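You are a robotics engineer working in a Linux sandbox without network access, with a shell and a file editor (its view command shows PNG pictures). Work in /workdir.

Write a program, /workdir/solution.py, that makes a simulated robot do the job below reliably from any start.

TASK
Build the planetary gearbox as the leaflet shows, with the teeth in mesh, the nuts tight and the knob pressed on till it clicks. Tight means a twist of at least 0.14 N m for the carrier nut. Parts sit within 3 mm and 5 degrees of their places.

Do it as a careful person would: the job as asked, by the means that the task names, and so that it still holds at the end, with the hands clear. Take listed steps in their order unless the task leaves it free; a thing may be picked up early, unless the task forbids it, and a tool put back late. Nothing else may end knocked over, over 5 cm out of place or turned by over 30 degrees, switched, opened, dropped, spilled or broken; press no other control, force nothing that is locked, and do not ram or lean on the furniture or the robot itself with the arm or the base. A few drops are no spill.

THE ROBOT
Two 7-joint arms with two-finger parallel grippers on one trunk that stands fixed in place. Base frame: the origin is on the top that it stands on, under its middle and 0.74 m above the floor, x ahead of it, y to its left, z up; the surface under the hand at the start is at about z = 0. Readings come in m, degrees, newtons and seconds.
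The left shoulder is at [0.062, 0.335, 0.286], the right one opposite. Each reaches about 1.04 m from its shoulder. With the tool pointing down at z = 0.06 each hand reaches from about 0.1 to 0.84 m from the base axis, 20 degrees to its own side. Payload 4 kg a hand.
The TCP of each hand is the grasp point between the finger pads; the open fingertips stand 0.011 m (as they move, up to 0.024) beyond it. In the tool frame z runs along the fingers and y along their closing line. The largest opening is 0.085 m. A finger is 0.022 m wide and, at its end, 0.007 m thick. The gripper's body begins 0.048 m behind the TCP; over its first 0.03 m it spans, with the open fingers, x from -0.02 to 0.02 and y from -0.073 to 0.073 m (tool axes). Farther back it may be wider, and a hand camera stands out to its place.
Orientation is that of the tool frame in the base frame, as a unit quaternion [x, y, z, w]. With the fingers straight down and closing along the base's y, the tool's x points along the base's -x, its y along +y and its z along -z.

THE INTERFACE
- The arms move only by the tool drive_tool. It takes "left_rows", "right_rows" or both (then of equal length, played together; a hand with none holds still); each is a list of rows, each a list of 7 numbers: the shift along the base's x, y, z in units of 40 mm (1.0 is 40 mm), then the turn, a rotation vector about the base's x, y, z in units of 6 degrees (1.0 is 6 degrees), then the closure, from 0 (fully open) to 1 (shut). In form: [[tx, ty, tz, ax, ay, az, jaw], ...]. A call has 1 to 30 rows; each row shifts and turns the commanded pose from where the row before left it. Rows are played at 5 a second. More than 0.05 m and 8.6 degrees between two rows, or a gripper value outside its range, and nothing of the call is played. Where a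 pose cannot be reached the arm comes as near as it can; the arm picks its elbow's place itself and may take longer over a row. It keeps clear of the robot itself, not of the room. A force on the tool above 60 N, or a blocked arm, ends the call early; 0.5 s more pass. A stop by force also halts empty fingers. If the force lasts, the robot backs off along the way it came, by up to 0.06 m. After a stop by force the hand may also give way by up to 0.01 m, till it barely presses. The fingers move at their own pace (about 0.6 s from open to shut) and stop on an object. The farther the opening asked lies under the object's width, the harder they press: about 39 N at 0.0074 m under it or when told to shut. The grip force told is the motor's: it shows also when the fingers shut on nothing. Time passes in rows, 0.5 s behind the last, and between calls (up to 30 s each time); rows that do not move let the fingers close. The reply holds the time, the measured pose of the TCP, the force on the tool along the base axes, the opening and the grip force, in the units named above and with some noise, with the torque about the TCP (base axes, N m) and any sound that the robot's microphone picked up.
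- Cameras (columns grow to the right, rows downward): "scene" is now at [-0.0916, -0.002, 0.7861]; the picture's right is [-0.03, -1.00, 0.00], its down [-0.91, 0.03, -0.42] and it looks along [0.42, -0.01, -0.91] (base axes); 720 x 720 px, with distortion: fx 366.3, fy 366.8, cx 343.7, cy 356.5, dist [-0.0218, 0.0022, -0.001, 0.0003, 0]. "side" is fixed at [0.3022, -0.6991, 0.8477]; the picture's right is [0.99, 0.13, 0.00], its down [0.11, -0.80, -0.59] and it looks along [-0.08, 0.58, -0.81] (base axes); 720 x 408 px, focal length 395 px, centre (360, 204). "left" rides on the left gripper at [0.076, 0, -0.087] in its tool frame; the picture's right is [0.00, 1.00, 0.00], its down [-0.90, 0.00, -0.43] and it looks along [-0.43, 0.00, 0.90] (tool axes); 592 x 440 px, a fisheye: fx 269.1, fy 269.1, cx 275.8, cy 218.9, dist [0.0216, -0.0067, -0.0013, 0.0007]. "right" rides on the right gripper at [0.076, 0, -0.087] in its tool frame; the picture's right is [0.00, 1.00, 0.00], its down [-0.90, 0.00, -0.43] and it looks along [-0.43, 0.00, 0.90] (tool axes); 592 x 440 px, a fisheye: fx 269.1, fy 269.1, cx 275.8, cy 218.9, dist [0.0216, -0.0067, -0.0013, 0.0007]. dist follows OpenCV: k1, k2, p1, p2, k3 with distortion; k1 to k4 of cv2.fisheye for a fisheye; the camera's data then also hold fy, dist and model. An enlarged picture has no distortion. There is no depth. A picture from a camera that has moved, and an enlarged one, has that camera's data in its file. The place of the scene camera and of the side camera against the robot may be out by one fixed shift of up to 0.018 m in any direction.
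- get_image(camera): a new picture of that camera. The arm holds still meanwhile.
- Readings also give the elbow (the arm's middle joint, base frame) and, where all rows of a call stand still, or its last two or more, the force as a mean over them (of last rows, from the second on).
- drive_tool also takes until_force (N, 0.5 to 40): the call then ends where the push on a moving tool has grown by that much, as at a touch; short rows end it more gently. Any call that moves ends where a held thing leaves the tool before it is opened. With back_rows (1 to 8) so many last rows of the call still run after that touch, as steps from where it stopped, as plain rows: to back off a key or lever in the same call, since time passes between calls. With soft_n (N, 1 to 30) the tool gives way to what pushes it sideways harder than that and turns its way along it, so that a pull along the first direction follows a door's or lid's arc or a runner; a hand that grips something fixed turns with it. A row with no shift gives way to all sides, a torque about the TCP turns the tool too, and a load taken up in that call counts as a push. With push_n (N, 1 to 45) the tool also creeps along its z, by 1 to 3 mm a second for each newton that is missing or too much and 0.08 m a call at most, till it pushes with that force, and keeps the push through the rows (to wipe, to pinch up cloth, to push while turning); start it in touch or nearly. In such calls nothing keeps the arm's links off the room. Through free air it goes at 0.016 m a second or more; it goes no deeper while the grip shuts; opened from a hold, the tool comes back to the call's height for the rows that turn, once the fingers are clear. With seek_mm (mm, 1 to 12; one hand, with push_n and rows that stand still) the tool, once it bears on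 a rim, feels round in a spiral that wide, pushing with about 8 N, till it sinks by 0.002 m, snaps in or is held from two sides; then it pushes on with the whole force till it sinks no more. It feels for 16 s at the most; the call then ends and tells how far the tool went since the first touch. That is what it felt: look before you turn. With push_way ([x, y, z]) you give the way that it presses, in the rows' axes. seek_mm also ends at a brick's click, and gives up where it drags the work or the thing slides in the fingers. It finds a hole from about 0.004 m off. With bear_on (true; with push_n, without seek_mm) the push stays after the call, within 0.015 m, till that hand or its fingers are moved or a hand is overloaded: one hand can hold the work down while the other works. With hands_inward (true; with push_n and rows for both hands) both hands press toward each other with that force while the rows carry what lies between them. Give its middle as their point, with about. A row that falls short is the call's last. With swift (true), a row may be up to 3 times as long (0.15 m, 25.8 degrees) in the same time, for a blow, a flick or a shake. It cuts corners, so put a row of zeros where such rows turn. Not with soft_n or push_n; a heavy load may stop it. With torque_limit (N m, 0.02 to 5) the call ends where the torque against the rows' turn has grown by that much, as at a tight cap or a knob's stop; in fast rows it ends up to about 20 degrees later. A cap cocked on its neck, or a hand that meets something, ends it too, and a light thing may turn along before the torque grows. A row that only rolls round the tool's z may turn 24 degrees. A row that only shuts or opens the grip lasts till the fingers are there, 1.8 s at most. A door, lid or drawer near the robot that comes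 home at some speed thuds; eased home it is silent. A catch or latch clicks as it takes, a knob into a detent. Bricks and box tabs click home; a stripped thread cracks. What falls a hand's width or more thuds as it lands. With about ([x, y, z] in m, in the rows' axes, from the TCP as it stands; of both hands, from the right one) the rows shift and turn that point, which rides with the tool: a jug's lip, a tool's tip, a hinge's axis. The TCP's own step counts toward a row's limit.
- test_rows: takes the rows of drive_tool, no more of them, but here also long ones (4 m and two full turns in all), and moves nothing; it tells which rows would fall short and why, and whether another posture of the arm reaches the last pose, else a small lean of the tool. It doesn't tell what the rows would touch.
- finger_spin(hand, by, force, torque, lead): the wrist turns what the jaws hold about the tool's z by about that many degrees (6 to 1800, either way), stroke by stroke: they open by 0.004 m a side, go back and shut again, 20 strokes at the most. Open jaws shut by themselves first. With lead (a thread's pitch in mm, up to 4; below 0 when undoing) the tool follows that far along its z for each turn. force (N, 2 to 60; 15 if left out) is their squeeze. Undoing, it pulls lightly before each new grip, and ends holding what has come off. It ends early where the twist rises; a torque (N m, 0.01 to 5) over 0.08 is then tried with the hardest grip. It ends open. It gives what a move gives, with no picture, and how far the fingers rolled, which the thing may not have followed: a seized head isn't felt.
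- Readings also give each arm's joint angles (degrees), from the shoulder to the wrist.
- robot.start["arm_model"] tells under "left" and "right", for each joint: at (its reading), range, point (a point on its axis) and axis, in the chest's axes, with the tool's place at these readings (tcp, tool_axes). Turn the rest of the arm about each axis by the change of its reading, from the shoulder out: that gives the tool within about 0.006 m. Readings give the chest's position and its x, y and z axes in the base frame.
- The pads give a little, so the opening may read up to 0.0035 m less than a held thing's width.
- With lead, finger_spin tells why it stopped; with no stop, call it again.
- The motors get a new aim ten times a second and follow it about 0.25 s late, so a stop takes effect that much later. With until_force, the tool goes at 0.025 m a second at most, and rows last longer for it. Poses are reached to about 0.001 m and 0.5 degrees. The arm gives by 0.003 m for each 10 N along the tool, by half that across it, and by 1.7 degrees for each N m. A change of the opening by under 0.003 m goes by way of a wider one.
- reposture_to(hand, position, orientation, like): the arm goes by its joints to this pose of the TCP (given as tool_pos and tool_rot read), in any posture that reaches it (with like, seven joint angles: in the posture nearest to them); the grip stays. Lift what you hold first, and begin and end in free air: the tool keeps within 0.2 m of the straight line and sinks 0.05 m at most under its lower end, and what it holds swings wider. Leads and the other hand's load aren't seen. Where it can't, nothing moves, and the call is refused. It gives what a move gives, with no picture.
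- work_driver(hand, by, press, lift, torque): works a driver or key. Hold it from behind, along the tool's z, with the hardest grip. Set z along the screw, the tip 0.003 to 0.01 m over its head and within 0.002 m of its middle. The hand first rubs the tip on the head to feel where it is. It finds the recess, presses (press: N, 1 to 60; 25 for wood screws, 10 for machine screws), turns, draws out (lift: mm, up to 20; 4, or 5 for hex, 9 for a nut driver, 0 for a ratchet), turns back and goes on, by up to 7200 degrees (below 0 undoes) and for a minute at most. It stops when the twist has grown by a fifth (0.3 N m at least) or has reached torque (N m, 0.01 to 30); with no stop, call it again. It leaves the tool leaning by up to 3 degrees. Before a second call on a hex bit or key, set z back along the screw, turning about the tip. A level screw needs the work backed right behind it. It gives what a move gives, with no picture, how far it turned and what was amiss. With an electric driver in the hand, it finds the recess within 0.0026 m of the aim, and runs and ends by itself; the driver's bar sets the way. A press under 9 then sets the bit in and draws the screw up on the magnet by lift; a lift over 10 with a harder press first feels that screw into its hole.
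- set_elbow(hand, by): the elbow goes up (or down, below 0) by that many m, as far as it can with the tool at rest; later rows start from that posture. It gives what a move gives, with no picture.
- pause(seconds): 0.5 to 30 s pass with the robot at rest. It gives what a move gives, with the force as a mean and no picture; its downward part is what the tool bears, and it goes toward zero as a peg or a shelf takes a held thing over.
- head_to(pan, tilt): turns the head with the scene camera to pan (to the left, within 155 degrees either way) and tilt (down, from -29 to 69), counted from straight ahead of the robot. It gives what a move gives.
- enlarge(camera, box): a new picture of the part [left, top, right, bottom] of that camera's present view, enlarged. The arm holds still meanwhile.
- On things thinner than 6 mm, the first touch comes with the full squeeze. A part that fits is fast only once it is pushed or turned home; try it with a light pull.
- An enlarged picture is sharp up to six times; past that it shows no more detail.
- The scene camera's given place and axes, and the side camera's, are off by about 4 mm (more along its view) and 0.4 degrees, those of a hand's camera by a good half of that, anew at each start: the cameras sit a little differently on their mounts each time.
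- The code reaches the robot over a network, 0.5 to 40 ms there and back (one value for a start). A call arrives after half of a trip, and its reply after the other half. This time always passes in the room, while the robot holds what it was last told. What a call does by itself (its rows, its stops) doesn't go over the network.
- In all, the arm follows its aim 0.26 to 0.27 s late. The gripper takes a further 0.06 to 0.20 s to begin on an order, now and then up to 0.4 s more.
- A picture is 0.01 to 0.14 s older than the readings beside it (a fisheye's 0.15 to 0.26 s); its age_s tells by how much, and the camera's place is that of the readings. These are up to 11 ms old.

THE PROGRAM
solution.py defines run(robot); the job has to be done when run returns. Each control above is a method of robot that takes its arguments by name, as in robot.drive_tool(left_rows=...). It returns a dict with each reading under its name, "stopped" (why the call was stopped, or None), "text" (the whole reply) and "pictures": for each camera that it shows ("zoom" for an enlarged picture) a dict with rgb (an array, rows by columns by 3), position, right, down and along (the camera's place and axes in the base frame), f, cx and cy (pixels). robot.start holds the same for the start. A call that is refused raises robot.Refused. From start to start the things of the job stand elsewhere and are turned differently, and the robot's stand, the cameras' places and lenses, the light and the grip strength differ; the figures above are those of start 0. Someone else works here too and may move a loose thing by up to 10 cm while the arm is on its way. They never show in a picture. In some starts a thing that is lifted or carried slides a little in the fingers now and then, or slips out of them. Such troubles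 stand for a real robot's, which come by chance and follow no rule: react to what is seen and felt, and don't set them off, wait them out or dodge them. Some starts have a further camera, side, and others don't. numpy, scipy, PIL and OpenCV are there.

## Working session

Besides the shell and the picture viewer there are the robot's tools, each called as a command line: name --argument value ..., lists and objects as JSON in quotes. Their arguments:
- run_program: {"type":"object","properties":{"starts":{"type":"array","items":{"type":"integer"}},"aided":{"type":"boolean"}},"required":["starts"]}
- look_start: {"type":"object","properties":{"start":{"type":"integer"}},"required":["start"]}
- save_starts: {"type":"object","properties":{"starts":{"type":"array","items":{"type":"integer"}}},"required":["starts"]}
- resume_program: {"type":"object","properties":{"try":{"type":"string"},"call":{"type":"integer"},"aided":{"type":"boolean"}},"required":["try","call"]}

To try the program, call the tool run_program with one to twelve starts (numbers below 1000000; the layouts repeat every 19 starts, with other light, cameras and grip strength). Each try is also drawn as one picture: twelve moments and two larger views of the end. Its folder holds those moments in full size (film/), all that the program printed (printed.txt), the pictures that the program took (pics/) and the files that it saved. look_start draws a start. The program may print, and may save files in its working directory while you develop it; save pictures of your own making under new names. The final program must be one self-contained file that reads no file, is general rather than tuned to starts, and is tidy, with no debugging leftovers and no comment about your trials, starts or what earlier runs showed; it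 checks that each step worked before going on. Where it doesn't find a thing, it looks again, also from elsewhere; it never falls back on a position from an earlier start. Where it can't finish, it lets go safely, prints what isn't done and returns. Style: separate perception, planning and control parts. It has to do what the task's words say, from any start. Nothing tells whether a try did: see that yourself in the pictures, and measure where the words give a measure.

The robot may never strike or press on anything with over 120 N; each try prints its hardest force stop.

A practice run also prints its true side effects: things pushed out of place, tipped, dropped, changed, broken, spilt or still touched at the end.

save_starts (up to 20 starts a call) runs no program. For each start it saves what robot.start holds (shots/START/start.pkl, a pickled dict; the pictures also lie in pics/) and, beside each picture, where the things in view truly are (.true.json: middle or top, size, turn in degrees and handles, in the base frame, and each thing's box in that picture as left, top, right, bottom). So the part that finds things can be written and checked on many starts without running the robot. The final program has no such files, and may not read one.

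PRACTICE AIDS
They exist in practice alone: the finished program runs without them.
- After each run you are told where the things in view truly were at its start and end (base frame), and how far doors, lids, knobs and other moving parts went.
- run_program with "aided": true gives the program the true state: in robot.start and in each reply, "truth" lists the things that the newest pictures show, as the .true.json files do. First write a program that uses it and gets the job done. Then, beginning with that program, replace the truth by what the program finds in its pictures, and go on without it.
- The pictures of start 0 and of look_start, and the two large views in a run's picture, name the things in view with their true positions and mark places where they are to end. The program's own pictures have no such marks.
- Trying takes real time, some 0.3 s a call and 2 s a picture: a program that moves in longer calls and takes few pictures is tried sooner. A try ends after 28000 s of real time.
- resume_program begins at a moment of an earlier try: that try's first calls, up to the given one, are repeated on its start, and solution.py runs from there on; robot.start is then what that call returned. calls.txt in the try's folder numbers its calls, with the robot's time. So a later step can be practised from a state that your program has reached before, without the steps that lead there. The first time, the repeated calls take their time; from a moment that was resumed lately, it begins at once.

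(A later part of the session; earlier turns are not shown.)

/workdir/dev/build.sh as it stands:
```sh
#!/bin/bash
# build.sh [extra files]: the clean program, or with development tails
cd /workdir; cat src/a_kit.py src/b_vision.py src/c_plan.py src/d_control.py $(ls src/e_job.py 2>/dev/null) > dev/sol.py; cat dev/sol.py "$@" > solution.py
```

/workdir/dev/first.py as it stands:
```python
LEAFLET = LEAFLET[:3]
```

```bash
cd /workdir; cut -c1-230 runs/019_start0/log.txt | head -210; ls runs/019_start0
```

```text
  #2 get_image {'camera': 'scene'}
  #3 t10.4 repost l n1 d[0.0, 0.0, 0.0] r0  p[297.4, 330.2, 603.3] w85.1 F[-0.9, 1.1, 0.3] q[-2, -15, -1, 65, -1, 110, 1]
  #4 t18.6 repost r n1 d[0.0, 0.0, 0.0] r0  p[297.2, -327.3, 603.2] w85.0 F[-0.1, 0.3, -0.4] q[1, -15, 0, 65, 0, 110, 0]
  #6 get_image {'camera': 'left'}
  #8 get_image {'camera': 'right'}
  #10 get_image {'camera': 'scene'}
  SCENE bas(265,-54) rac(241,-258) bea(255,-345) bea(248,-301) bea(241,-258) bea(234,-215) bea(227,-171) rin(192,180) sun(359,-224) pla(230,344) pla(321,273) nut(398,35) nut(413,-145)
  SCENE bas(265,-54) rac(241,-258) bea(255,-345) bea(248,-301) bea(241,-258) bea(234,-215) bea(227,-171) rin(192,180) sun(359,-224) pla(230,344)? pla(321,273) nut(398,35) nut(413,-145) car(494,-430) kno(362,-348) nut(408,-408)
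  #12 get_image {'camera': 'scene'}
  SCENE bas(265,-54) rac(241,-258) bea(255,-345) bea(248,-301) bea(241,-258) bea(234,-215) bea(227,-171) rin(192,180) sun(359,-224) pla(230,344) pla(321,273) nut(398,35) nut(413,-145) car(494,-430) kno(362,-348) nut(408,-408)
== ring gear in the rim t26.9
  #14 get_image {'camera': 'scene'}
  SCENE bas(265,-54) rac(241,-258) bea(255,-345) bea(248,-301) bea(241,-258) bea(234,-215) bea(227,-171) rin(192,180) sun(359,-224) pla(230,344) pla(321,273) nut(398,35) nut(413,-145) car(494,-430) kno(362,-348) nut(408,-408)
 hover nut right f-47 t0 s1 c1.6 at [265.0, -54.0, 0.0]
  #15 t36.8 repost r n1 d[0.0, 0.0, 0.0] r0  p[265.0, -54.4, 115.5] w85.0 F[-0.7, -0.3, 0.3] q[54, 22, 1, 122, 0, 37, -99]
  #17 enlarge {'camera': 'right', 'box': [134, 42, 417, 313]}
 hover nut right f53 t0 s1 c1.0 at [265.0, -54.0, 0.0]
  #18 t43.7 repost r n1 d[0.0, 0.0, 0.0] r0  p[264.7, -53.8, 115.9] w85.0 F[0.1, -0.3, -0.2] q[52, 22, -2, 121, 2, 37, -2]
  #20 enlarge {'camera': 'right', 'box': [134, 43, 413, 312]}
 hover nut right f153 t0 s1 c1.6 at [265.0, -54.0, 0.0]
  #21 t50.5 repost r n1 d[0.0, 0.0, 0.0] r0  p[265.4, -54.1, 115.5] w85.0 F[-0.2, 0.4, 0.0] q[50, 22, -4, 121, 2, 37, 98]
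  #23 enlarge {'camera': 'right', 'box': [132, 51, 403, 311]}
  BASE 1 ((12, 6, 3),) ([265.21, -49.21], 88.95, 'moved', [0.21, 4.79], -0.05) 
  BASE 3 ((8, 4, 2, 1.5),) ([263.97, -50.7], 88.93, 'moved', [-1.24, -1.49], -0.01) ('cam', [1.65, -0.5, -0.1, -1.18, 1.76, 0.52])
  #24 t53.7 drive_ r n3 d[0.0, 0.0, 0.0] r0.0  p[265.2, -54.1, 115.5] w27.2 F[-0.13, -0.17, -0.14] 
 hover ring gear right f435 t0 s1 c1.0 at [192.0, 180.0, 0.0]
  #25 t59.2 repost r n1 d[0.0, 0.0, 0.0] r0  p[248.1, 164.9, 115.1] w27.2 F[-1.0, 0.0, -0.4] q[68, 41, -1, 85, 1, 55, 6]
  #27 enlarge {'camera': 'right', 'box': [97, 79, 318, 294]}
  FIT ring span 0.022 guess [191.6, 180.0, 0.0] -> ([-1.86, 1.06, -0.18], 'yaw', -0.0, 'lean', [0.0, -0.0, 0.0]) 0.67 0.2s
  #28 t61.9 drive_ r n4 d[-1.2, 0.6, -35.0] r-0.0  p[248.3, 165.1, 80.1] w27.2 F[-0.1, 0.3, -0.1] 
  #29 t62.8 drive_ r n2 d[-0.8, 0.2, 0.1] r0.0  p[246.3, 165.2, 80.1] w27.2 F[0.8, -0.3, -0.7] 
  #30 t63.8 drive_ r n2 d[0.4, 0.2, 0.1] r0.0  p[247.6, 166.1, 80.5] w27.2 F[0.0, -0.1, -0.4] 
  #31 t64.7 drive_ r n2 d[-0.4, -0.4, -0.1] r0.0  p[247.5, 165.2, 80.1] w27.2 F[1.3, 0.0, -0.5] 
  #32 t65.7 drive_ r n2 d[-0.3, 0.2, 0.1] r0.0  p[247.5, 165.4, 81.2] w27.2 F[0.3, -0.4, -0.1] 
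  #33 t68.8 drive_ r n13 d[0.0, 0.0, -50.3] r0.0 {'until_force': 8} p[245.4, 165.2, 29.5] w27.2 F[-0.2, 0.3, -0.3] 
  #34 t69.8 drive_ r n2 d[1.0, 0.2, 0.5] r0.0  p[246.4, 165.9, 30.8] w27.2 F[-0.5, 0.1, 0.4] 
  #35 t70.7 drive_ r n2 d[0.4, -0.2, -0.3] r0.0  p[247.5, 166.0, 29.3] w27.2 F[0.4, 0.1, -0.6] 
  #36 t71.7 drive_ r n2 d[-0.3, -0.3, 0.6] r0.0  p[246.4, 165.2, 30.6] w27.2 F[-0.5, -0.2, -0.1] 
  #37 t72.6 drive_ r n2 d[0.4, 0.2, -0.2] r0.0  p[247.2, 166.1, 30.6] w27.2 F[-0.7, 1.2, 0.5] 
  #38 t74.2 drive_ r n3 d[0.0, 0.0, 0.0] r0.0  p[247.2, 166.1, 30.6] w0.1 F[-0.07, 0.26, -0.1] 
  #39 t75.7 drive_ r n3 d[0.0, 0.0, 0.0] r0.0  p[247.2, 166.1, 30.6] w26.7 F[-0.05, -0.12, -0.08] 
  #40 t78.3 drive_ r n10 d[0.0, 0.0, 77.8] r0.0  p[247.3, 165.8, 107.9] w26.7 F[0.0, -0.3, -0.4] 
PRINT Trying again: the fingers did not close on the ring gear
== ring gear in the rim t78.3
  #42 get_image {'camera': 'scene'}
  SCENE bas(264,-51) rac(241,-258) bea(255,-345) bea(248,-301) bea(241,-258) bea(234,-215) bea(227,-171) rin(190,181)? sun(359,-224) pla(230,344) pla(321,273) nut(398,35) nut(413,-145) car(494,-430) kno(362,-348) nut(408,-408) rin
  #43 t82.1 drive_ r n3 d[0.0, 0.0, 0.0] r0.0  p[247.2, 165.7, 107.7] w26.7 F[-0.12, 0.27, -0.02] 
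 hover ring gear right f420 t0 s1 c1.0 at [252.0, 142.0, 0.0]
  #44 t83.3 repost r n1 d[0.0, 0.0, 0.0] r0  p[302.9, 112.4, 115.2] w26.7 F[0.4, 0.7, -0.2] q[61, 38, 0, 90, 0, 52, -1]
  #46 enlarge {'camera': 'right', 'box': [98, 78, 319, 295]}
  FIT ring span 0.022 guess [252.1, 141.7, 0.0] -> ([-1.72, 1.6, -0.23], 'yaw', 0.0, 'lean', [0.0, -0.0, 0.0]) 0.67 0.2s
  #47 t86.0 drive_ r n4 d[-1.3, 1.1, -34.8] r0.0  p[301.8, 113.4, 80.0] w26.7 F[0.6, -0.2, 0.4] 
  #48 t87.0 drive_ r n2 d[-0.2, 0.1, 0.4] r0.0  p[301.9, 113.6, 80.5] w26.7 F[0.2, 0.7, -0.1] 
  #49 t90.1 drive_ r n13 d[0.0, 0.0, -50.4] r0.0 {'until_force': 8} p[300.4, 113.4, 30.5] w26.7 F[-0.3, 0.3, -0.4] 
  #50 t91.0 drive_ r n2 d[0.7, 0.1, 0.1] r0.0  p[301.5, 113.4, 30.7] w26.7 F[0.3, -0.3, -0.5] 
  #51 t92.6 drive_ r n3 d[0.0, 0.0, 0.0] r0.0  p[301.5, 113.4, 30.6] w14.3 F[0.0, -0.14, 0.06] 
  #52 t94.4 drive_ r n6 d[0.0, 0.0, 14.9] r0.0  p[301.2, 114.0, 45.6] w14.3 F[0.1, -0.4, -0.7] 
  #53 t96.7 drive_ r n9 d[0.0, 0.0, 70.1] r0.0  p[301.9, 114.1, 114.3] w14.3 F[0.3, 0.1, -0.8] 
 hover ring gear right f749 t0 s1 c1.2 at [264.0, -51.0, 14.0]
  #54 t99.1 repost r n1 d[0.0, 0.0, 0.0] r0  p[292.2, -101.8, 115.6] w14.3 F[-0.8, 0.0, -0.5] q[44, 20, 0, 125, 0, 35, -15]
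  #56 enlarge {'camera': 'right', 'box': [89, 53, 348, 310]}
  BASE 1 () ([263.87, -50.45], 359.04, 'moved', [-0.1, 0.25], 0.11) 
  #58 enlarge {'camera': 'right', 'box': [43, 114, 305, 358]}
  FIT ring span 0.005 guess [263.1, -49.8, 84.9] -> ([-0.1, -0.17, -0.07], 'yaw', 0.0, 'lean', [-0.0, 0.0, 0.0]) 0.68 0.3s
  #59 t103.4 drive_ r n6 d[0.6, -0.6, -62.0] r0.0  p[294.2, -101.4, 53.9] w14.3 F[0.3, -0.4, 0.0] 
  #60 t104.3 drive_ r n2 d[-0.8, -0.7, -0.3] r0.0  p[291.6, -102.8, 52.4] w14.3 F[0.6, -0.6, -0.5] 
  #61 t105.3 drive_ r n2 d[0.8, 0.2, 0.6] r0.0  p[293.1, -101.5, 53.3] w14.3 F[0.5, 0.3, -0.9] 
  #62 t106.2 drive_ r n2 d[-0.1, -0.6, 0.0] r0.0  p[293.0, -103.1, 54.2] w14.3 F[0.1, 0.2, -0.8] 
  #63 t107.2 drive_ r n2 d[-0.1, 0.4, -0.5] r0.0  p[292.1, -102.0, 53.9] w14.3 F[-0.2, 0.4, -0.4] 
  #64 t108.7 drive_ r n5 d[0.0, 0.0, -8.8] r0.0 {'until_force': 4} p[292.7, -102.6, 45.7] w14.3 F[1.1, 0.2, 0.7] 
  #65 t110.1 drive_ r n3 d[0.0, 0.0, 0.0] r0.0  p[291.7, -102.5, 44.7] w20.1 F[0.34, -0.08, -0.01] 
  #66 t112.2 drive_ r n8 d[0.0, 0.0, 65.1] r0.0  p[291.6, -102.9, 108.7] w20.1 F[0.1, 0.2, -0.2] 
  #68 enlarge {'camera': 'right', 'box': [83, 52, 349, 315]}
  BASE 1 () ([263.99, -50.82], 359.02, 'moved', [0.12, -0.37], -0.02) 
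  #70 enlarge {'camera': 'right', 'box': [87, 84, 314, 305]}
  FIT ring span 0.003 guess [264.0, -50.8, 14.0] -> ([-0.33, -0.03, -0.24], 'yaw', -0.0, 'lean', [-0.0, -0.0, 0.0]) 0.63 0.3s
== DONE ring gear in the rim
== bearing on the stub t114.5
  #72 get_image {'camera': 'scene'}
  SCENE bas(264,-51) rac(241,-258) bea(255,-345) bea(248,-301) bea(241,-258) bea(234,-215) bea(227,-171) rin(190,181)?? sun(359,-224) pla(230,344) pla(321,273) nut(398,35) nut(413,-145) car(494,-430) kno(362,-348) nut(408,-408)
 hover nut left f-162 t0 s1 c1.6 at [264.0, -51.0, 0.0]
  #73 t122.0 repost r n1 d[0.0, 0.0, 0.0] r0  p[297.3, -327.2, 603.4] w20.1 F[-0.7, -0.1, -0.6] q[2, -15, 0, 65, 0, 110, 0]
  #74 t127.8 repost l n1 d[0.0, 0.0, 0.0] r0  p[263.5, -50.7, 115.4] w85.1 F[-0.6, 0.3, 0.5] q[62, 30, 1, 106, -1, 44, 101]
  #76 enlarge {'camera': 'left', 'box': [153, 57, 415, 306]}
 hover nut left f-62 t0 s1 c1.0 at [264.0, -51.0, 0.0]
  #77 t134.8 repost l n1 d[0.0, 0.0, 0.0] r0  p[263.6, -51.1, 115.7] w85.1 F[0.0, 0.1, -1.0] q[62, 30, 0, 105, 0, 44, 1]
  #79 enlarge {'camera': 'left', 'box': [143, 46, 417, 310]}
 hover nut left f38 t0 s1 c1.6 at [264.0, -51.0, 0.0]
  #80 t141.6 repost l n1 d[0.0, 0.0, 0.0] r0  p[264.1, -50.7, 115.3] w85.1 F[0.0, 0.6, -0.6] q[63, 30, 2, 105, -1, 44, -99]
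  #82 enlarge {'camera': 'left', 'box': [137, 43, 418, 314]}
  BASE 1 ((12, 6, 3),) ([262.71, -48.57], 358.85, 'moved', [-1.29, 2.25], -0.17) 
  BASE 3 ((8, 4, 2, 1.5),) ([264.39, -51.09], 358.75, 'moved', [1.69, -2.52], -0.1) ('cam', [-3.36, -0.32, 1.89, -0.91, 0.54, 1.67])
  #83 t144.9 drive_ l n3 d[0.0, 0.0, 0.0] r0.0  p[264.1, -50.7, 115.3] w34.7 F[0.23, 0.13, 0.17] 
 hover bearing left f285 t0 s1 c1.0 at [255.0, -345.0, 12.0]
  #84 t150.7 repost l n1 d[0.0, 0.0, 0.0] r0  p[254.4, -345.4, 111.2] w34.7 F[-0.7, 0.2, -0.1] q[74, 68, -1, 27, 1, 85, 1]
  #86 enlarge {'camera': 'left', 'box': [239, 168, 319, 241]}
  FIT bearing span 0.014 guess [254.8, -344.9, 12.0] -> ([-0.95, -1.41, -0.08], 'yaw', 0.0, 'lean', [-0.0, -0.0, 0.0]) 0.94 0.2s
  #87 t153.2 drive_ l n3 d[-1.0, -1.8, -22.9] r0.0  p[252.8, -346.8, 88.3] w34.7 F[-0.7, 0.0, 0.4] 
  #88 t154.2 drive_ l n2 d[0.6, 0.0, -0.1] r0.0  p[254.8, -347.0, 88.9] w34.7 F[0.5, -0.7, 0.3] 
  #89 t155.1 drive_ l n2 d[-0.6, 0.2, -0.4] r0.0  p[254.7, -347.0, 88.8] w34.7 F[-0.7, 0.3, -0.5] 
  #90 t156.1 drive_ l n2 d[-0.5, 0.2, -0.4] r0.0  p[252.7, -347.0, 88.2] w34.7 F[-0.7, -0.1, 0.6] 
  #91 t157.0 drive_ l n2 d[0.7, 0.2, 0.0] r0.0  p[254.0, -345.8, 87.9] w34.7 F[0.4, 0.4, -0.8] 
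  #92 t160.2 drive_ l n13 d[0.0, 0.0, -49.2] r0.0 {'until_force': 8} p[252.5, -345.8, 37.8] w34.7 F[0.0, -0.6, -0.4] 
  #93 t161.1 drive_ l n2 d[0.8, -0.6, 0.2] r0.0  p[253.8, -346.8, 38.0] w34.7 F[0.4, 1.0, 0.1] 
  #94 t162.7 drive_ l n3 d[0.0, 0.0, 0.0] r0.0  p[253.8, -346.8, 37.9] w22.0 F[0.05, 0.03, -0.28] 
  #95 t164.4 drive_ l n6 d[0.0, 0.0, 14.8] r0.0  p[255.3, -347.2, 52.5] w22.0 F[-0.4, -0.4, 0.3] 
  #96 t166.6 drive_ l n8 d[0.0, 0.0, 58.0] r0.0  p[254.9, -346.2, 111.5] w22.0 F[0.1, -0.2, -0.9] 
 hover bearing left f659 t0 s1 c1.0 at [264.0, -51.0, 16.0]
  #97 t170.9 repost l n1 d[0.0, 0.0, 0.0] r0  p[264.4, -50.4, 110.6] w22.0 F[0.5, -0.3, -0.8] q[61, 31, -1, 106, 1, 44, 0]
  #99 enlarge {'camera': 'left', 'box': [143, 42, 426, 314]}
  BASE 1 () ([264.48, -51.09], 358.76, 'moved', [0.08, -0.01], 0.01) 
  #101 enlarge {'camera': 'left', 'box': [242, 231, 323, 297]}
  FIT bearing span 0.005 guess [264.6, -50.3, 84.4] -> ([-0.46, 0.31, -0.02], 'yaw', 0.0, 'lean', [-0.1, -0.0, 0.0]) 0.97 0.1s
  #102 t175.1 drive_ l n6 d[0.4, -0.5, -57.9] r-0.0  p[264.9, -49.2, 53.1] w22.0 F[-0.9, -0.7, 0.7] 
  #103 t176.0 drive_ l n2 d[-0.0, -1.5, 0.1] r0.0  p[263.4, -51.6, 53.9] w22.0 F[-0.5, 0.8, 0.2] 
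  #104 t176.9 drive_ l n2 d[0.9, -0.0, -0.4] r0.0  p[264.8, -52.7, 52.8] w22.0 F[0.5, 0.3, -0.3] 
  #105 t177.9 drive_ l n2 d[0.0, 0.6, 0.3] r0.0  p[265.8, -52.7, 52.8] w22.0 F[0.1, 0.0, -0.8] 
  #106 t178.9 drive_ l n2 d[-0.6, 0.6, 0.3] r0.0  p[264.7, -51.9, 53.8] w22.0 F[0.5, 0.0, -0.6] 
  #107 t180.6 drive_ l n6 d[0.0, 0.0, -11.8] r0.0 {'until_force': 4} p[264.9, -51.9, 41.8] w22.0 F[-2.3, 0.9, 1.2] 
  #108 t182.2 drive_ l n3 d[0.0, 0.0, 0.0] r0.0  p[264.9, -51.9, 41.8] w26.7 F[-0.46, 0.16, 0.03] 
  #109 t184.5 drive_ l n9 d[0.0, 0.0, 67.2] r0.0  p[265.7, -51.9, 107.8] w26.7 F[-0.2, 0.1, -0.5] 
  #111 enlarge {'camera': 'left', 'box': [142, 43, 428, 318]}
  BASE 1 () ([264.51, -51.08], 358.74, 'moved', [0.03, 0.01], -0.02) 
  #113 enlarge {'camera': 'left', 'box': [236, 167, 326, 250]}
  FIT bearing span 0.003 guess [264.5, -51.1, 15.0] -> ([0.13, 0.06, -0.06], 'yaw', 0.0, 'lean', [-0.0, -0.0, 0.0]) 0.96 0.1s
== DONE bearing on the stub
== bearing on pin 1 t186.7
  #115 get_image {'camera': 'scene'}
  SCENE bas(265,-51) rac(241,-258) bea(248,-301) bea(241,-258) bea(234,-215) bea(227,-171) sun(359,-224) pla(230,344) pla(321,273) nut(398,35) nut(413,-145) car(494,-430) kno(362,-348) nut(408,-408)
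  #116 t190.7 drive_ l n3 d[0.0, 0.0, 0.0] r0.0  p[265.6, -51.8, 107.5] w34.0 F[0.07, -0.09, 0.12] 
 hover bearing left f285 t0 s1 c1.0 at [248.0, -301.0, 12.0]
  #117 t194.0 repost l n1 d[0.0, 0.0, 0.0] r0  p[247.7, -301.6, 111.2] w34.0 F[-1.3, -0.3, 0.6] q[73, 58, -1, 48, 1, 74, 1]
  #119 enlarge {'camera': 'left', 'box': [239, 167, 320, 240]}
  FIT bearing span 0.014 guess [247.9, -301.5, 12.0] -> ([-1.09, -1.39, -0.08], 'yaw', 0.0, 'lean', [-0.0, -0.0, 0.0]) 0.97 0.1s
  #120 t196.4 drive_ l n3 d[-1.5, -1.7, -23.2] r0.0  p[245.6, -302.7, 87.6] w33.7 F[0.2, -0.7, 0.2] 
  #121 t197.3 drive_ l n2 d[0.5, -0.3, 0.2] r0.0  p[246.8, -302.7, 87.3] w34.2 F[-0.7, -0.6, 0.7] 
  #122 t198.3 drive_ l n2 d[-0.2, -0.3, 0.4] r0.0  p[246.5, -303.6, 88.4] w34.2 F[-0.2, 0.4, 0.2] 
  #123 t201.4 drive_ l n13 d[0.0, 0.0, -50.6] r0.0 {'until_force': 8} p[247.3, -303.2, 37.7] w33.5 F[0.4, 0.7, -0.1] 
  #124 t202.4 drive_ l n2 d[-0.5, 0.0, 0.2] r0.0  p[246.1, -303.1, 37.9] w33.5 F[-0.4, 0.4, 0.3] 
  #125 t203.9 drive_ l n3 d[0.0, 0.0, 0.0] r0.0  p[246.1, -303.2, 37.9] w21.8 F[-0.17, -0.17, 0.13] 
  #126 t205.7 drive_ l n6 d[0.0, 0.0, 14.8] r0.0  p[245.4, -302.7, 53.1] w21.8 F[-0.1, -0.4, 0.4] 
  #127 t207.9 drive_ l n8 d[0.0, 0.0, 58.0] r0.0  p[246.0, -303.0, 111.0] w21.8 F[1.0, -0.6, 0.0] 
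 hover bearing left f359 t0 s-1 c1.3 at [300.0, -52.0, 28.0]
  #128 t211.7 repost l n1 d[0.0, 0.0, 0.0] r0  p[300.2, -51.8, 111.4] w21.8 F[0.1, 0.0, -1.4] q[58, 33, 0, 102, 0, 46, -56]
  #130 enlarge {'camera': 'left', 'box': [159, 132, 400, 323]}
  BASE 1 () None 
  BASE 1 ((12, 6, 3, 1.5),) None 
  #132 get_image {'camera': 'left'}
  SCENE bas(265,-51) rac(241,-258) bea(241,-258) bea(234,-215) bea(227,-171) sun(359,-224) pla(230,344) pla(321,273) nut(398,35) nut(413,-145) car(494,-430) kno(362,-348) nut(408,-408)
  #134 get_image {'camera': 'scene'}
  SCENE bas(265,-51) rac(241,-258) bea(241,-258) bea(234,-215) bea(227,-171) sun(359,-224) pla(230,344) pla(321,273) nut(398,35) nut(413,-145) car(494,-430) kno(362,-348) nut(408,-408)
PRINT Trying again: the base is not where it was
== bearing on pin 1 t216.2
 hover bearing left f359 t0 s-1 c1.3 at [300.0, -52.0, 28.0]
  #135 t218.1 repost l n1 d[0.0, 0.0, 0.0] r0  p[300.3, -52.0, 111.1] w21.8 F[-0.3, 0.5, -0.4] q[58, 33, 0, 102, 0, 46, -56]
  #137 enlarge {'camera': 'left', 'box': [159, 132, 400, 323]}
  BASE 1 ((12, 6, 3, 1.5),) None 
  #139 get_image {'camera': 'left'}
  SCENE bas(265,-51) rac(241,-258) bea(241,-258) bea(234,-215) bea(227,-171) sun(359,-224) pla(230,344) pla(321,273) nut(398,35) nut(413,-145) car(494,-430) kno(362,-348) nut(408,-408)
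  #141 get_image {'camera': 'scene'}
  SCENE bas(265,-51) rac(241,-258) bea(241,-258) bea(234,-215) bea(227,-171) sun(359,-224) pla(230,344) pla(321,273) nut(398,35) nut(413,-145) car(494,-430) kno(362,-348) nut(408,-408)
PRINT Trying again: the base is not where it was
== bearing on pin 1 t222.6
 hover bearing left f359 t0 s-1 c1.3 at [300.0, -52.0, 28.0]
  #142 t224.5 repost l n1 d[0.0, 0.0, 0.0] r0  p[300.3, -52.0, 111.1] w21.8 F[0.6, 0.2, 0.2] q[58, 33, 0, 102, 0, 46, -56]
  #144 enlarge {'camera': 'left', 'box': [159, 132, 400, 323]}
  BASE 1 ((12, 6, 3, 1.5),) None 
  #146 get_image {'camera': 'left'}
  SCENE bas(265,-51) rac(241,-258) bea(241,-258) bea(234,-215) bea(227,-171) sun(359,-224) pla(230,344) pla(321,273) nut(398,35) nut(413,-145) car(494,-430) kno(362,-348) nut(408,-408)
  #148 get_image {'camera': 'scene'}
  SCENE bas(265,-51) rac(241,-258) bea(241,-258) bea(234,-215) bea(227,-171) sun(359,-224) pla(230,344) pla(321,273) nut(398,35) nut(413,-145) car(494,-430) kno(362,-348) nut(408,-408)
PRINT Trying again: the base is not where it was
== bearing on pin 1 t228.8
 hover bearing left f359 t0 s-1 c1.3 at [300.0, -52.0, 28.0]
  #149 t230.7 repost l n1 d[0.0, 0.0, 0.0] r0  p[300.3, -52.0, 111.1] w21.8 F[0.0, 0.0, 0.2] q[58, 33, 0, 102, 0, 46, -56]
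  #151 enlarge {'camera': 'left', 'box': [159, 132, 400, 323]}
  BASE 1 ((12, 6, 3, 1.5),) None 
  #153 get_image {'camera': 'left'}
  SCENE bas(265,-51) rac(241,-258) bea(241,-258) bea(234,-215) bea(227,-171) sun(359,-224) pla(230,344) pla(321,273) nut(398,35) nut(413,-145) car(494,-430) kno(362,-348) nut(408,-408)
  #155 get_image {'camera': 'scene'}
  SCENE bas(265,-51) rac(241,-258) bea(241,-258) bea(234,-215) bea(227,-171) sun(359,-224) pla(230,344) pla(321,273) nut(398,35) nut(413,-145) car(494,-430) kno(362,-348) nut(408,-408)
PRINT Trying again: the base is not where it was
== bearing on pin 1 t235.2
 hover bearing left f359 t0 s-1 c1.3 at [300.0, -52.0, 28.0]
  #156 t236.9 repost l n1 d[0.0, 0.0, 0.0] r0  p[300.3, -52.0, 111.1] w21.8 F[0.8, -0.2, -0.1] q[58, 33, 0, 102, 0, 46, -56]
  #158 enlarge {'camera': 'left', 'box': [159, 132, 400, 323]}
  BASE 1 ((12, 6, 3, 1.5),) None 
  #160 get_image {'camera': 'left'}
  SCENE bas(265,-51) rac(241,-258) bea(241,-258) bea(234,-215) bea(227,-171) sun(359,-224) pla(230,344) pla(321,273) nut(398,35) nut(413,-145) car(494,-430) kno(362,-348) nut(408,-408)
  #162 get_image {'camera': 'scene'}
  SCENE bas(265,-51) rac(241,-258) bea(241,-258) bea(234,-215) bea(227,-171) sun(359,-224) pla(230,344) pla(321,273) nut(398,35) nut(413,-145) car(494,-430) kno(362,-348) nut(408,-408)
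PRINT Trying again: the base is not where it was
== bearing on pin 1 t241.4
 hover bearing left f359 t0 s-1 c1.3 at [300.0, -52.0, 28.0]
  #163 t242.9 repost l n1 d[0.0, 0.0, 0.0] r0  p[300.3, -52.0, 111.1] w21.8 F[0.4, -0.5, 0.4] q[58, 33, 0, 102, 0, 46, -56]
  #165 enlarge {'camera': 'left', 'box': [159, 132, 400, 323]}
  BASE 1 ((12, 6, 3, 1.5),) None 
  #167 get_image {'camera': 'left'}
  SCENE bas(265,-51) rac(241,-258) bea(241,-258) bea(234,-215) bea(227,-171) sun(359,-224) pla(230,344) pla(321,273) nut(398,35) nut(413,-145) car(494,-430) kno(362,-348) nut(408,-408)
  #169 get_image {'camera': 'scene'}
  SCENE bas(265,-51) rac(241,-258) bea(241,-258) bea(234,-215) bea(227,-171) sun(359,-224) pla(230,344) pla(321,273) nut(398,35) nut(413,-145) car(494,-430) kno(362,-348) nut(408,-408)
PRINT Trying again: the base is not where it was
== bearing on pin 1 t247.2
 hover bearing left f359 t0 s-1 c1.3 at [300.0, -52.0, 28.0]
  #170 t248.9 repost l n1 d[0.0, 0.0, 0.0] r0  p[300.3, -52.0, 111.1] w21.8 F[-0.2, 0.5, -0.1] q[58, 33, 0, 102, 0, 46, -56]
  #172 enlarge {'camera': 'left', 'box': [159, 132, 400, 323]}
  BASE 1 ((12, 6, 3, 1.5),) None 
  #174 get_image {'camera': 'left'}
  SCENE bas(265,-51) rac(241,-258) bea(241,-258) bea(234,-215) bea(227,-171) sun(359,-224) pla(230,344) pla(321,273) nut(398,35) nut(413,-145) car(494,-430) kno(362,-348) nut(408,-408)
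  #176 get_image {'camera': 'scene'}
arg_0023_base.pkl
arg_0027_ring.pkl
arg_0046_ring.pkl
arg_0058_ring.pkl
arg_0070_ring.pkl
arg_0082_base.pkl
arg_0086_bearing.pkl
arg_0101_bearing.pkl
arg_0113_bearing.pkl
arg_0119_bearing.pkl
arg_0130_base.pkl
arg_0137_base.pkl
arg_0144_base.pkl
arg_0151_base.pkl
arg_0158_base.pkl
arg_0165_base.pkl
arg_0172_base.pkl
arg_0179_base.pkl
calls.txt
film
film.png
fit_0023_base.jpg
fit_0027_ring.jpg
fit_0046_ring.jpg
fit_0058_ring.jpg
fit_0070_ring.jpg
fit_0082_base.jpg
fit_0086_bearing.jpg
fit_0101_bearing.jpg
fit_0113_bearing.jpg
fit_0119_bearing.jpg
fit_0130_base_FAIL.jpg
fit_0137_base_FAIL.jpg
fit_0144_base_FAIL.jpg
fit_0151_base_FAIL.jpg
fit_0158_base_FAIL.jpg
fit_0165_base_FAIL.jpg
fit_0172_base_FAIL.jpg
fit_0179_base_FAIL.jpg
log.txt
pics
printed.txt
solution.py
```

```bash
cd /workdir; wc -l src/*.py dev/*.py; cat dev/build.sh; ls runs
```

```text
   204 src/a_kit.py
   524 src/b_vision.py
   367 src/c_plan.py
   178 src/d_control.py
   364 src/e_job.py
    22 dev/e1.py
    23 dev/e10.py
    20 dev/e11.py
    18 dev/e12.py
    27 dev/e2.py
    31 dev/e3.py
    45 dev/e4.py
    29 dev/e5.py
    20 dev/e6.py
    15 dev/e7.py
    16 dev/e8.py
    25 dev/e9.py
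     1 dev/first.py
    38 dev/k0.py
    67 dev/lib0.py
    14 dev/sheet.py
  1637 dev/sol.py
    28 dev/t0.py
    18 dev/t_fine.py
    42 dev/t_plan.py
     6 dev/t_start.py
    37 dev/t_survey.py
    71 dev/trace.py
    48 dev/v0.py
  3935 total
#!/bin/bash
# build.sh [extra files]: the clean program, or with development tails
cd /workdir; cat src/a_kit.py src/b_vision.py src/c_plan.py src/d_control.py $(ls src/e_job.py 2>/dev/null) > dev/sol.py; cat dev/sol.py "$@" > solution.py
002_start16
003_start0
004_start0
005_start0
006_start0
007_start0
008_start0
009_start0
010_start0
011_start0
012_start0
013_start0
014_start0
015_start0
016_start0
017_start0
018_start4
018_start5
018_start9
019_start0
019_start3
019_start9
```

```bash
cd /workdir; cat src/a_kit.py
```

```text
"""Builds the planetary gearbox that the leaflet shows.

The file runs from the kit's measures over perception and planning to control.
Lengths are in m and angles in degrees, in the base frame unless said otherwise.
"""
from contextlib import contextmanager
from dataclasses import dataclass, field
from functools import cache, cached_property, partial
from itertools import islice

import cv2
import numpy as np
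from scipy.ndimage import gaussian_filter1d
from scipy.optimize import least_squares
from scipy.sparse.csgraph import dijkstra
from scipy.spatial.transform import Rotation

MM = 0.001
UP = np.array([0.0, 0.0, 1.0])


class Setback(Exception):
    """A step went wrong in a way that another attempt may mend."""


# ======================================================================
# Geometry
# ======================================================================

def unit(angle):
    """The level unit vector with this heading."""
    a = np.radians(angle)
    return np.stack([np.cos(a), np.sin(a), np.zeros_like(a)], -1)


def heading_of(vector):
    return np.degrees(np.arctan2(vector[..., 1], vector[..., 0]))


def nearest(angle, to, period=360):
    """The angle, shifted by whole periods to lie nearest to another."""
    return to + (angle - to + period / 2) % period - period / 2


def spin(axis, angle):
    """Rotation matrices about a unit axis."""
    x, y, z = axis
    k = np.array([[0, -z, y], [z, 0, -x], [-y, x, 0]])
    a = np.radians(angle)[..., None, None]
    return np.eye(3) + np.sin(a) * k + (1 - np.cos(a)) * (k @ k)


def rotation_between(first, second):
    """The rotation vector, in degrees, that takes one set of axes to another."""
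    return Rotation.from_matrix(second @ np.swapaxes(first, -1, -2)).as_rotvec(degrees=True)


def level_distance(a, b):
    return np.linalg.norm(np.asarray(a)[..., :2] - np.asarray(b)[..., :2], axis=-1)


# ======================================================================
# The kit
# ======================================================================

PLATE_HALF, PLATE_TOP, PLATE_BEVEL = 76 * MM, 14 * MM, 1.4 * MM
PIN_CIRCLE = 36 * MM
PIN_ANGLES = (0, 120, 240)
RACK_HALF, RACK_PITCH, PEG_TOP = (110 * MM, 20 * MM), 44 * MM, 12 * MM


def circles(*rows):
    """Level circles (x, y, radius, z), from mm."""
    return np.array(rows, float) * MM


def around(distance, radius, z, count=3):
    """Rows for circles() that stand evenly round the axis."""
    return [(*distance * unit(a)[:2], radius, z) for a in np.arange(count) * 360 / count]


@dataclass(frozen=True, eq=False)
class Part:
    """A part of the kit, upright, with the origin in the middle of its foot."""
    name: str
    count: int
    colour: str
    rims: np.ndarray      # circular edges that show from above
    paint: np.ndarray     # circles that lie on faces of its colour
    solids: np.ndarray    # upright cylinders that make up its bulk, by their top circles
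    width: float          # between the pads
    tips: float           # height of the fingertips over its foot
    ledge: float = 0.0    # height that the fingers have to stay above
    offset: float = 0.0   # from its axis to the TCP, along the closing line
    period: float = 0.0   # turn after which it looks the same, if it isn't round

    @property
    def radius(self):
        return (np.hypot(self.solids[:, 0], self.solids[:, 1]) + self.solids[:, 2]).max()


RING = Part('ring gear', 1, 'blue',
            rims=circles((0, 0, 66, 14.5), (0, 0, 57.7, 15)),
            paint=circles((0, 0, 62, 15)),
            solids=circles(*around(58.5, 7.5, 15, 40)),
            width=14.8 * MM, tips=6 * MM, offset=58.5 * MM)
BEARING = Part('bearing', 5, 'dark',
               rims=circles((0, 0, 6.3, 7), (0, 0, 9.09, 7)),
               paint=circles((0, 0, 7.7, 7)),
               solids=circles((0, 0, 11, 7)),
               width=22 * MM, tips=2 * MM)
SUN = Part('sun gear', 1, 'yellow',
           rims=circles((0, 0, 13.8, 21.8), (0, 0, 2.6, 48)),
           paint=circles((0, 0, 11.5, 22), (0, 0, 9, 22)),
           solids=circles((0, 0, 20.5, 11), (0, 0, 14, 22), (0, 0, 4, 48)),
           width=28 * MM, tips=13.5 * MM, ledge=11 * MM)
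PLANET = Part('planet gear', 3, 'orange',
              rims=circles((0, 0, 14, 21.7), (0, 0, 4.4, 22)),
              paint=circles((0, 0, 12, 22), (0, 0, 7, 22)),
              solids=circles((0, 0, 20.5, 11), (0, 0, 14, 22)),
              width=28 * MM, tips=14.5 * MM, ledge=11 * MM)
CARRIER = Part('carrier', 1, 'green',
               rims=circles((0, 0, 14.95, 11), (0, 0, 11.9, 10.8), *around(36, 2.8, 7)),
               paint=circles((0, 0, 13.4, 11), *around(36, 5.5, 7), *around(23, 4, 7)),
               solids=circles((0, 0, 15, 11), *around(22, 8, 7), *around(36, 8.3, 7)),
               width=59.5 * MM, tips=1.5 * MM, offset=14.6 * MM, period=120)
NUT = Part('nut', 3, 'dark',
           rims=circles((0, 0, 4.3, 14.4), (0, 0, 2.67, 14.4)),
           paint=circles((0, 0, 5.5, 14), (0, 0, 8, 14)),
           solids=circles((0, 0, 10, 14.4)),
           width=19.5 * MM, tips=6.5 * MM)
KNOB = Part('knob', 1, 'red',
            rims=circles((0, 0, 15.95, 15.5), (0, 0, 13, 17.7)),
            paint=circles((0, 0, 14, 17), (0, 0, 8, 18)),
            solids=circles((0, 0, 18, 11), (0, 0, 16, 18)),
            width=32 * MM, tips=10 * MM, ledge=8.5 * MM)
PARTS = (RING, BEARING, SUN, PLANET, CARRIER, NUT, KNOB)

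BASE_SOLIDS = circles(*[(x, y, 11, 14) for x in np.linspace(-67, 67, 11) for y in np.linspace(-67, 67, 11)],
                      *around(68.7, 2.5, 18, 90), (0, 0, 4, 22), *around(36, 4, 60))
RACK_SOLIDS = circles(*[(x, 0, 22, 6) for x in np.linspace(-92, 92, 11)],
                      *[(x, 0, 6, 21) for x in np.arange(-2, 3) * 44])


@dataclass(frozen=True, eq=False)
class Seat:
    """Where a part belongs on the base. Heights are those of its foot."""
    name: str
    part: Part
    pin: object           # the pin's angle on the base, or None for the middle
    entry: float          # where it meets the top of what it goes onto
    release: float        # how far the fingers can guide it
    height: float         # where it ends
    lines: tuple          # headings of the closing line, from the pin's, that keep the fingers clear

    def foot(self, base, height):
        offset = np.zeros(3) if self.pin is None else PIN_CIRCLE * unit(base.yaw + self.pin)
        return base.foot + offset + height * UP


def on_pins(name, part, entry, release, height):
    return [Seat(f'{name} on pin {k + 1}', part, pin, entry * MM, release * MM, height * MM, (90,))
            for k, pin in enumerate(PIN_ANGLES)]


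def in_middle(name, part, entry, release, height, line=90):
    return [Seat(name, part, None, entry * MM, release * MM, height * MM, tuple(line + pin for pin in PIN_ANGLES))]


LEAFLET = (in_middle('ring gear in the rim', RING, 18, 14, 14, line=60)
           + in_middle('bearing on the stub', BEARING, 22, 15.5, 15)
           + on_pins('bearing', BEARING, 60, 28.5, 15)
           + in_middle('sun gear on its bearing', SUN, 22, 15.5, 15)
           + on_pins('planet gear', PLANET, 60, 15.5, 15)
           + in_middle('carrier on the pins', CARRIER, 60, 39.5, 39, line=0)
           + on_pins('nut', NUT, 60, 51.5, 46)
           + in_middle('bearing in the carrier', BEARING, 63, 49, 44.5)
           + in_middle('knob on the shaft', KNOB, 63, 52, 52))


@dataclass(eq=False)
class Thing:
    """Something seen on the table: a part, the base or the rack."""
    kind: object                  # a Part, 'base' or 'rack'
    foot: np.ndarray
    yaw: float = 0.0
    exact: bool = False           # measured close up
    lean: np.ndarray = field(default_factory=lambda: np.eye(3))
    doubt: int = 0                # grows when it isn't found where it should be

    def place(self, points):
        """Points of its own frame in the base frame."""
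        return self.foot + points @ (self.lean @ spin(UP, np.float64(self.yaw))).T

    def solids(self):
        """Its bulk as upright cylinders (x, y, radius, top)."""
        if self.kind is CARRIER and not self.exact:
            own = circles((0, 0, 45, 11))
        elif isinstance(self.kind, Part):
            own = self.kind.solids
        else:
            own = BASE_SOLIDS if self.kind == 'base' else RACK_SOLIDS
        tops = self.place(own[:, [0, 1, 3]])
        return np.column_stack([tops[:, :2], own[:, 2], tops[:, 2]])
```

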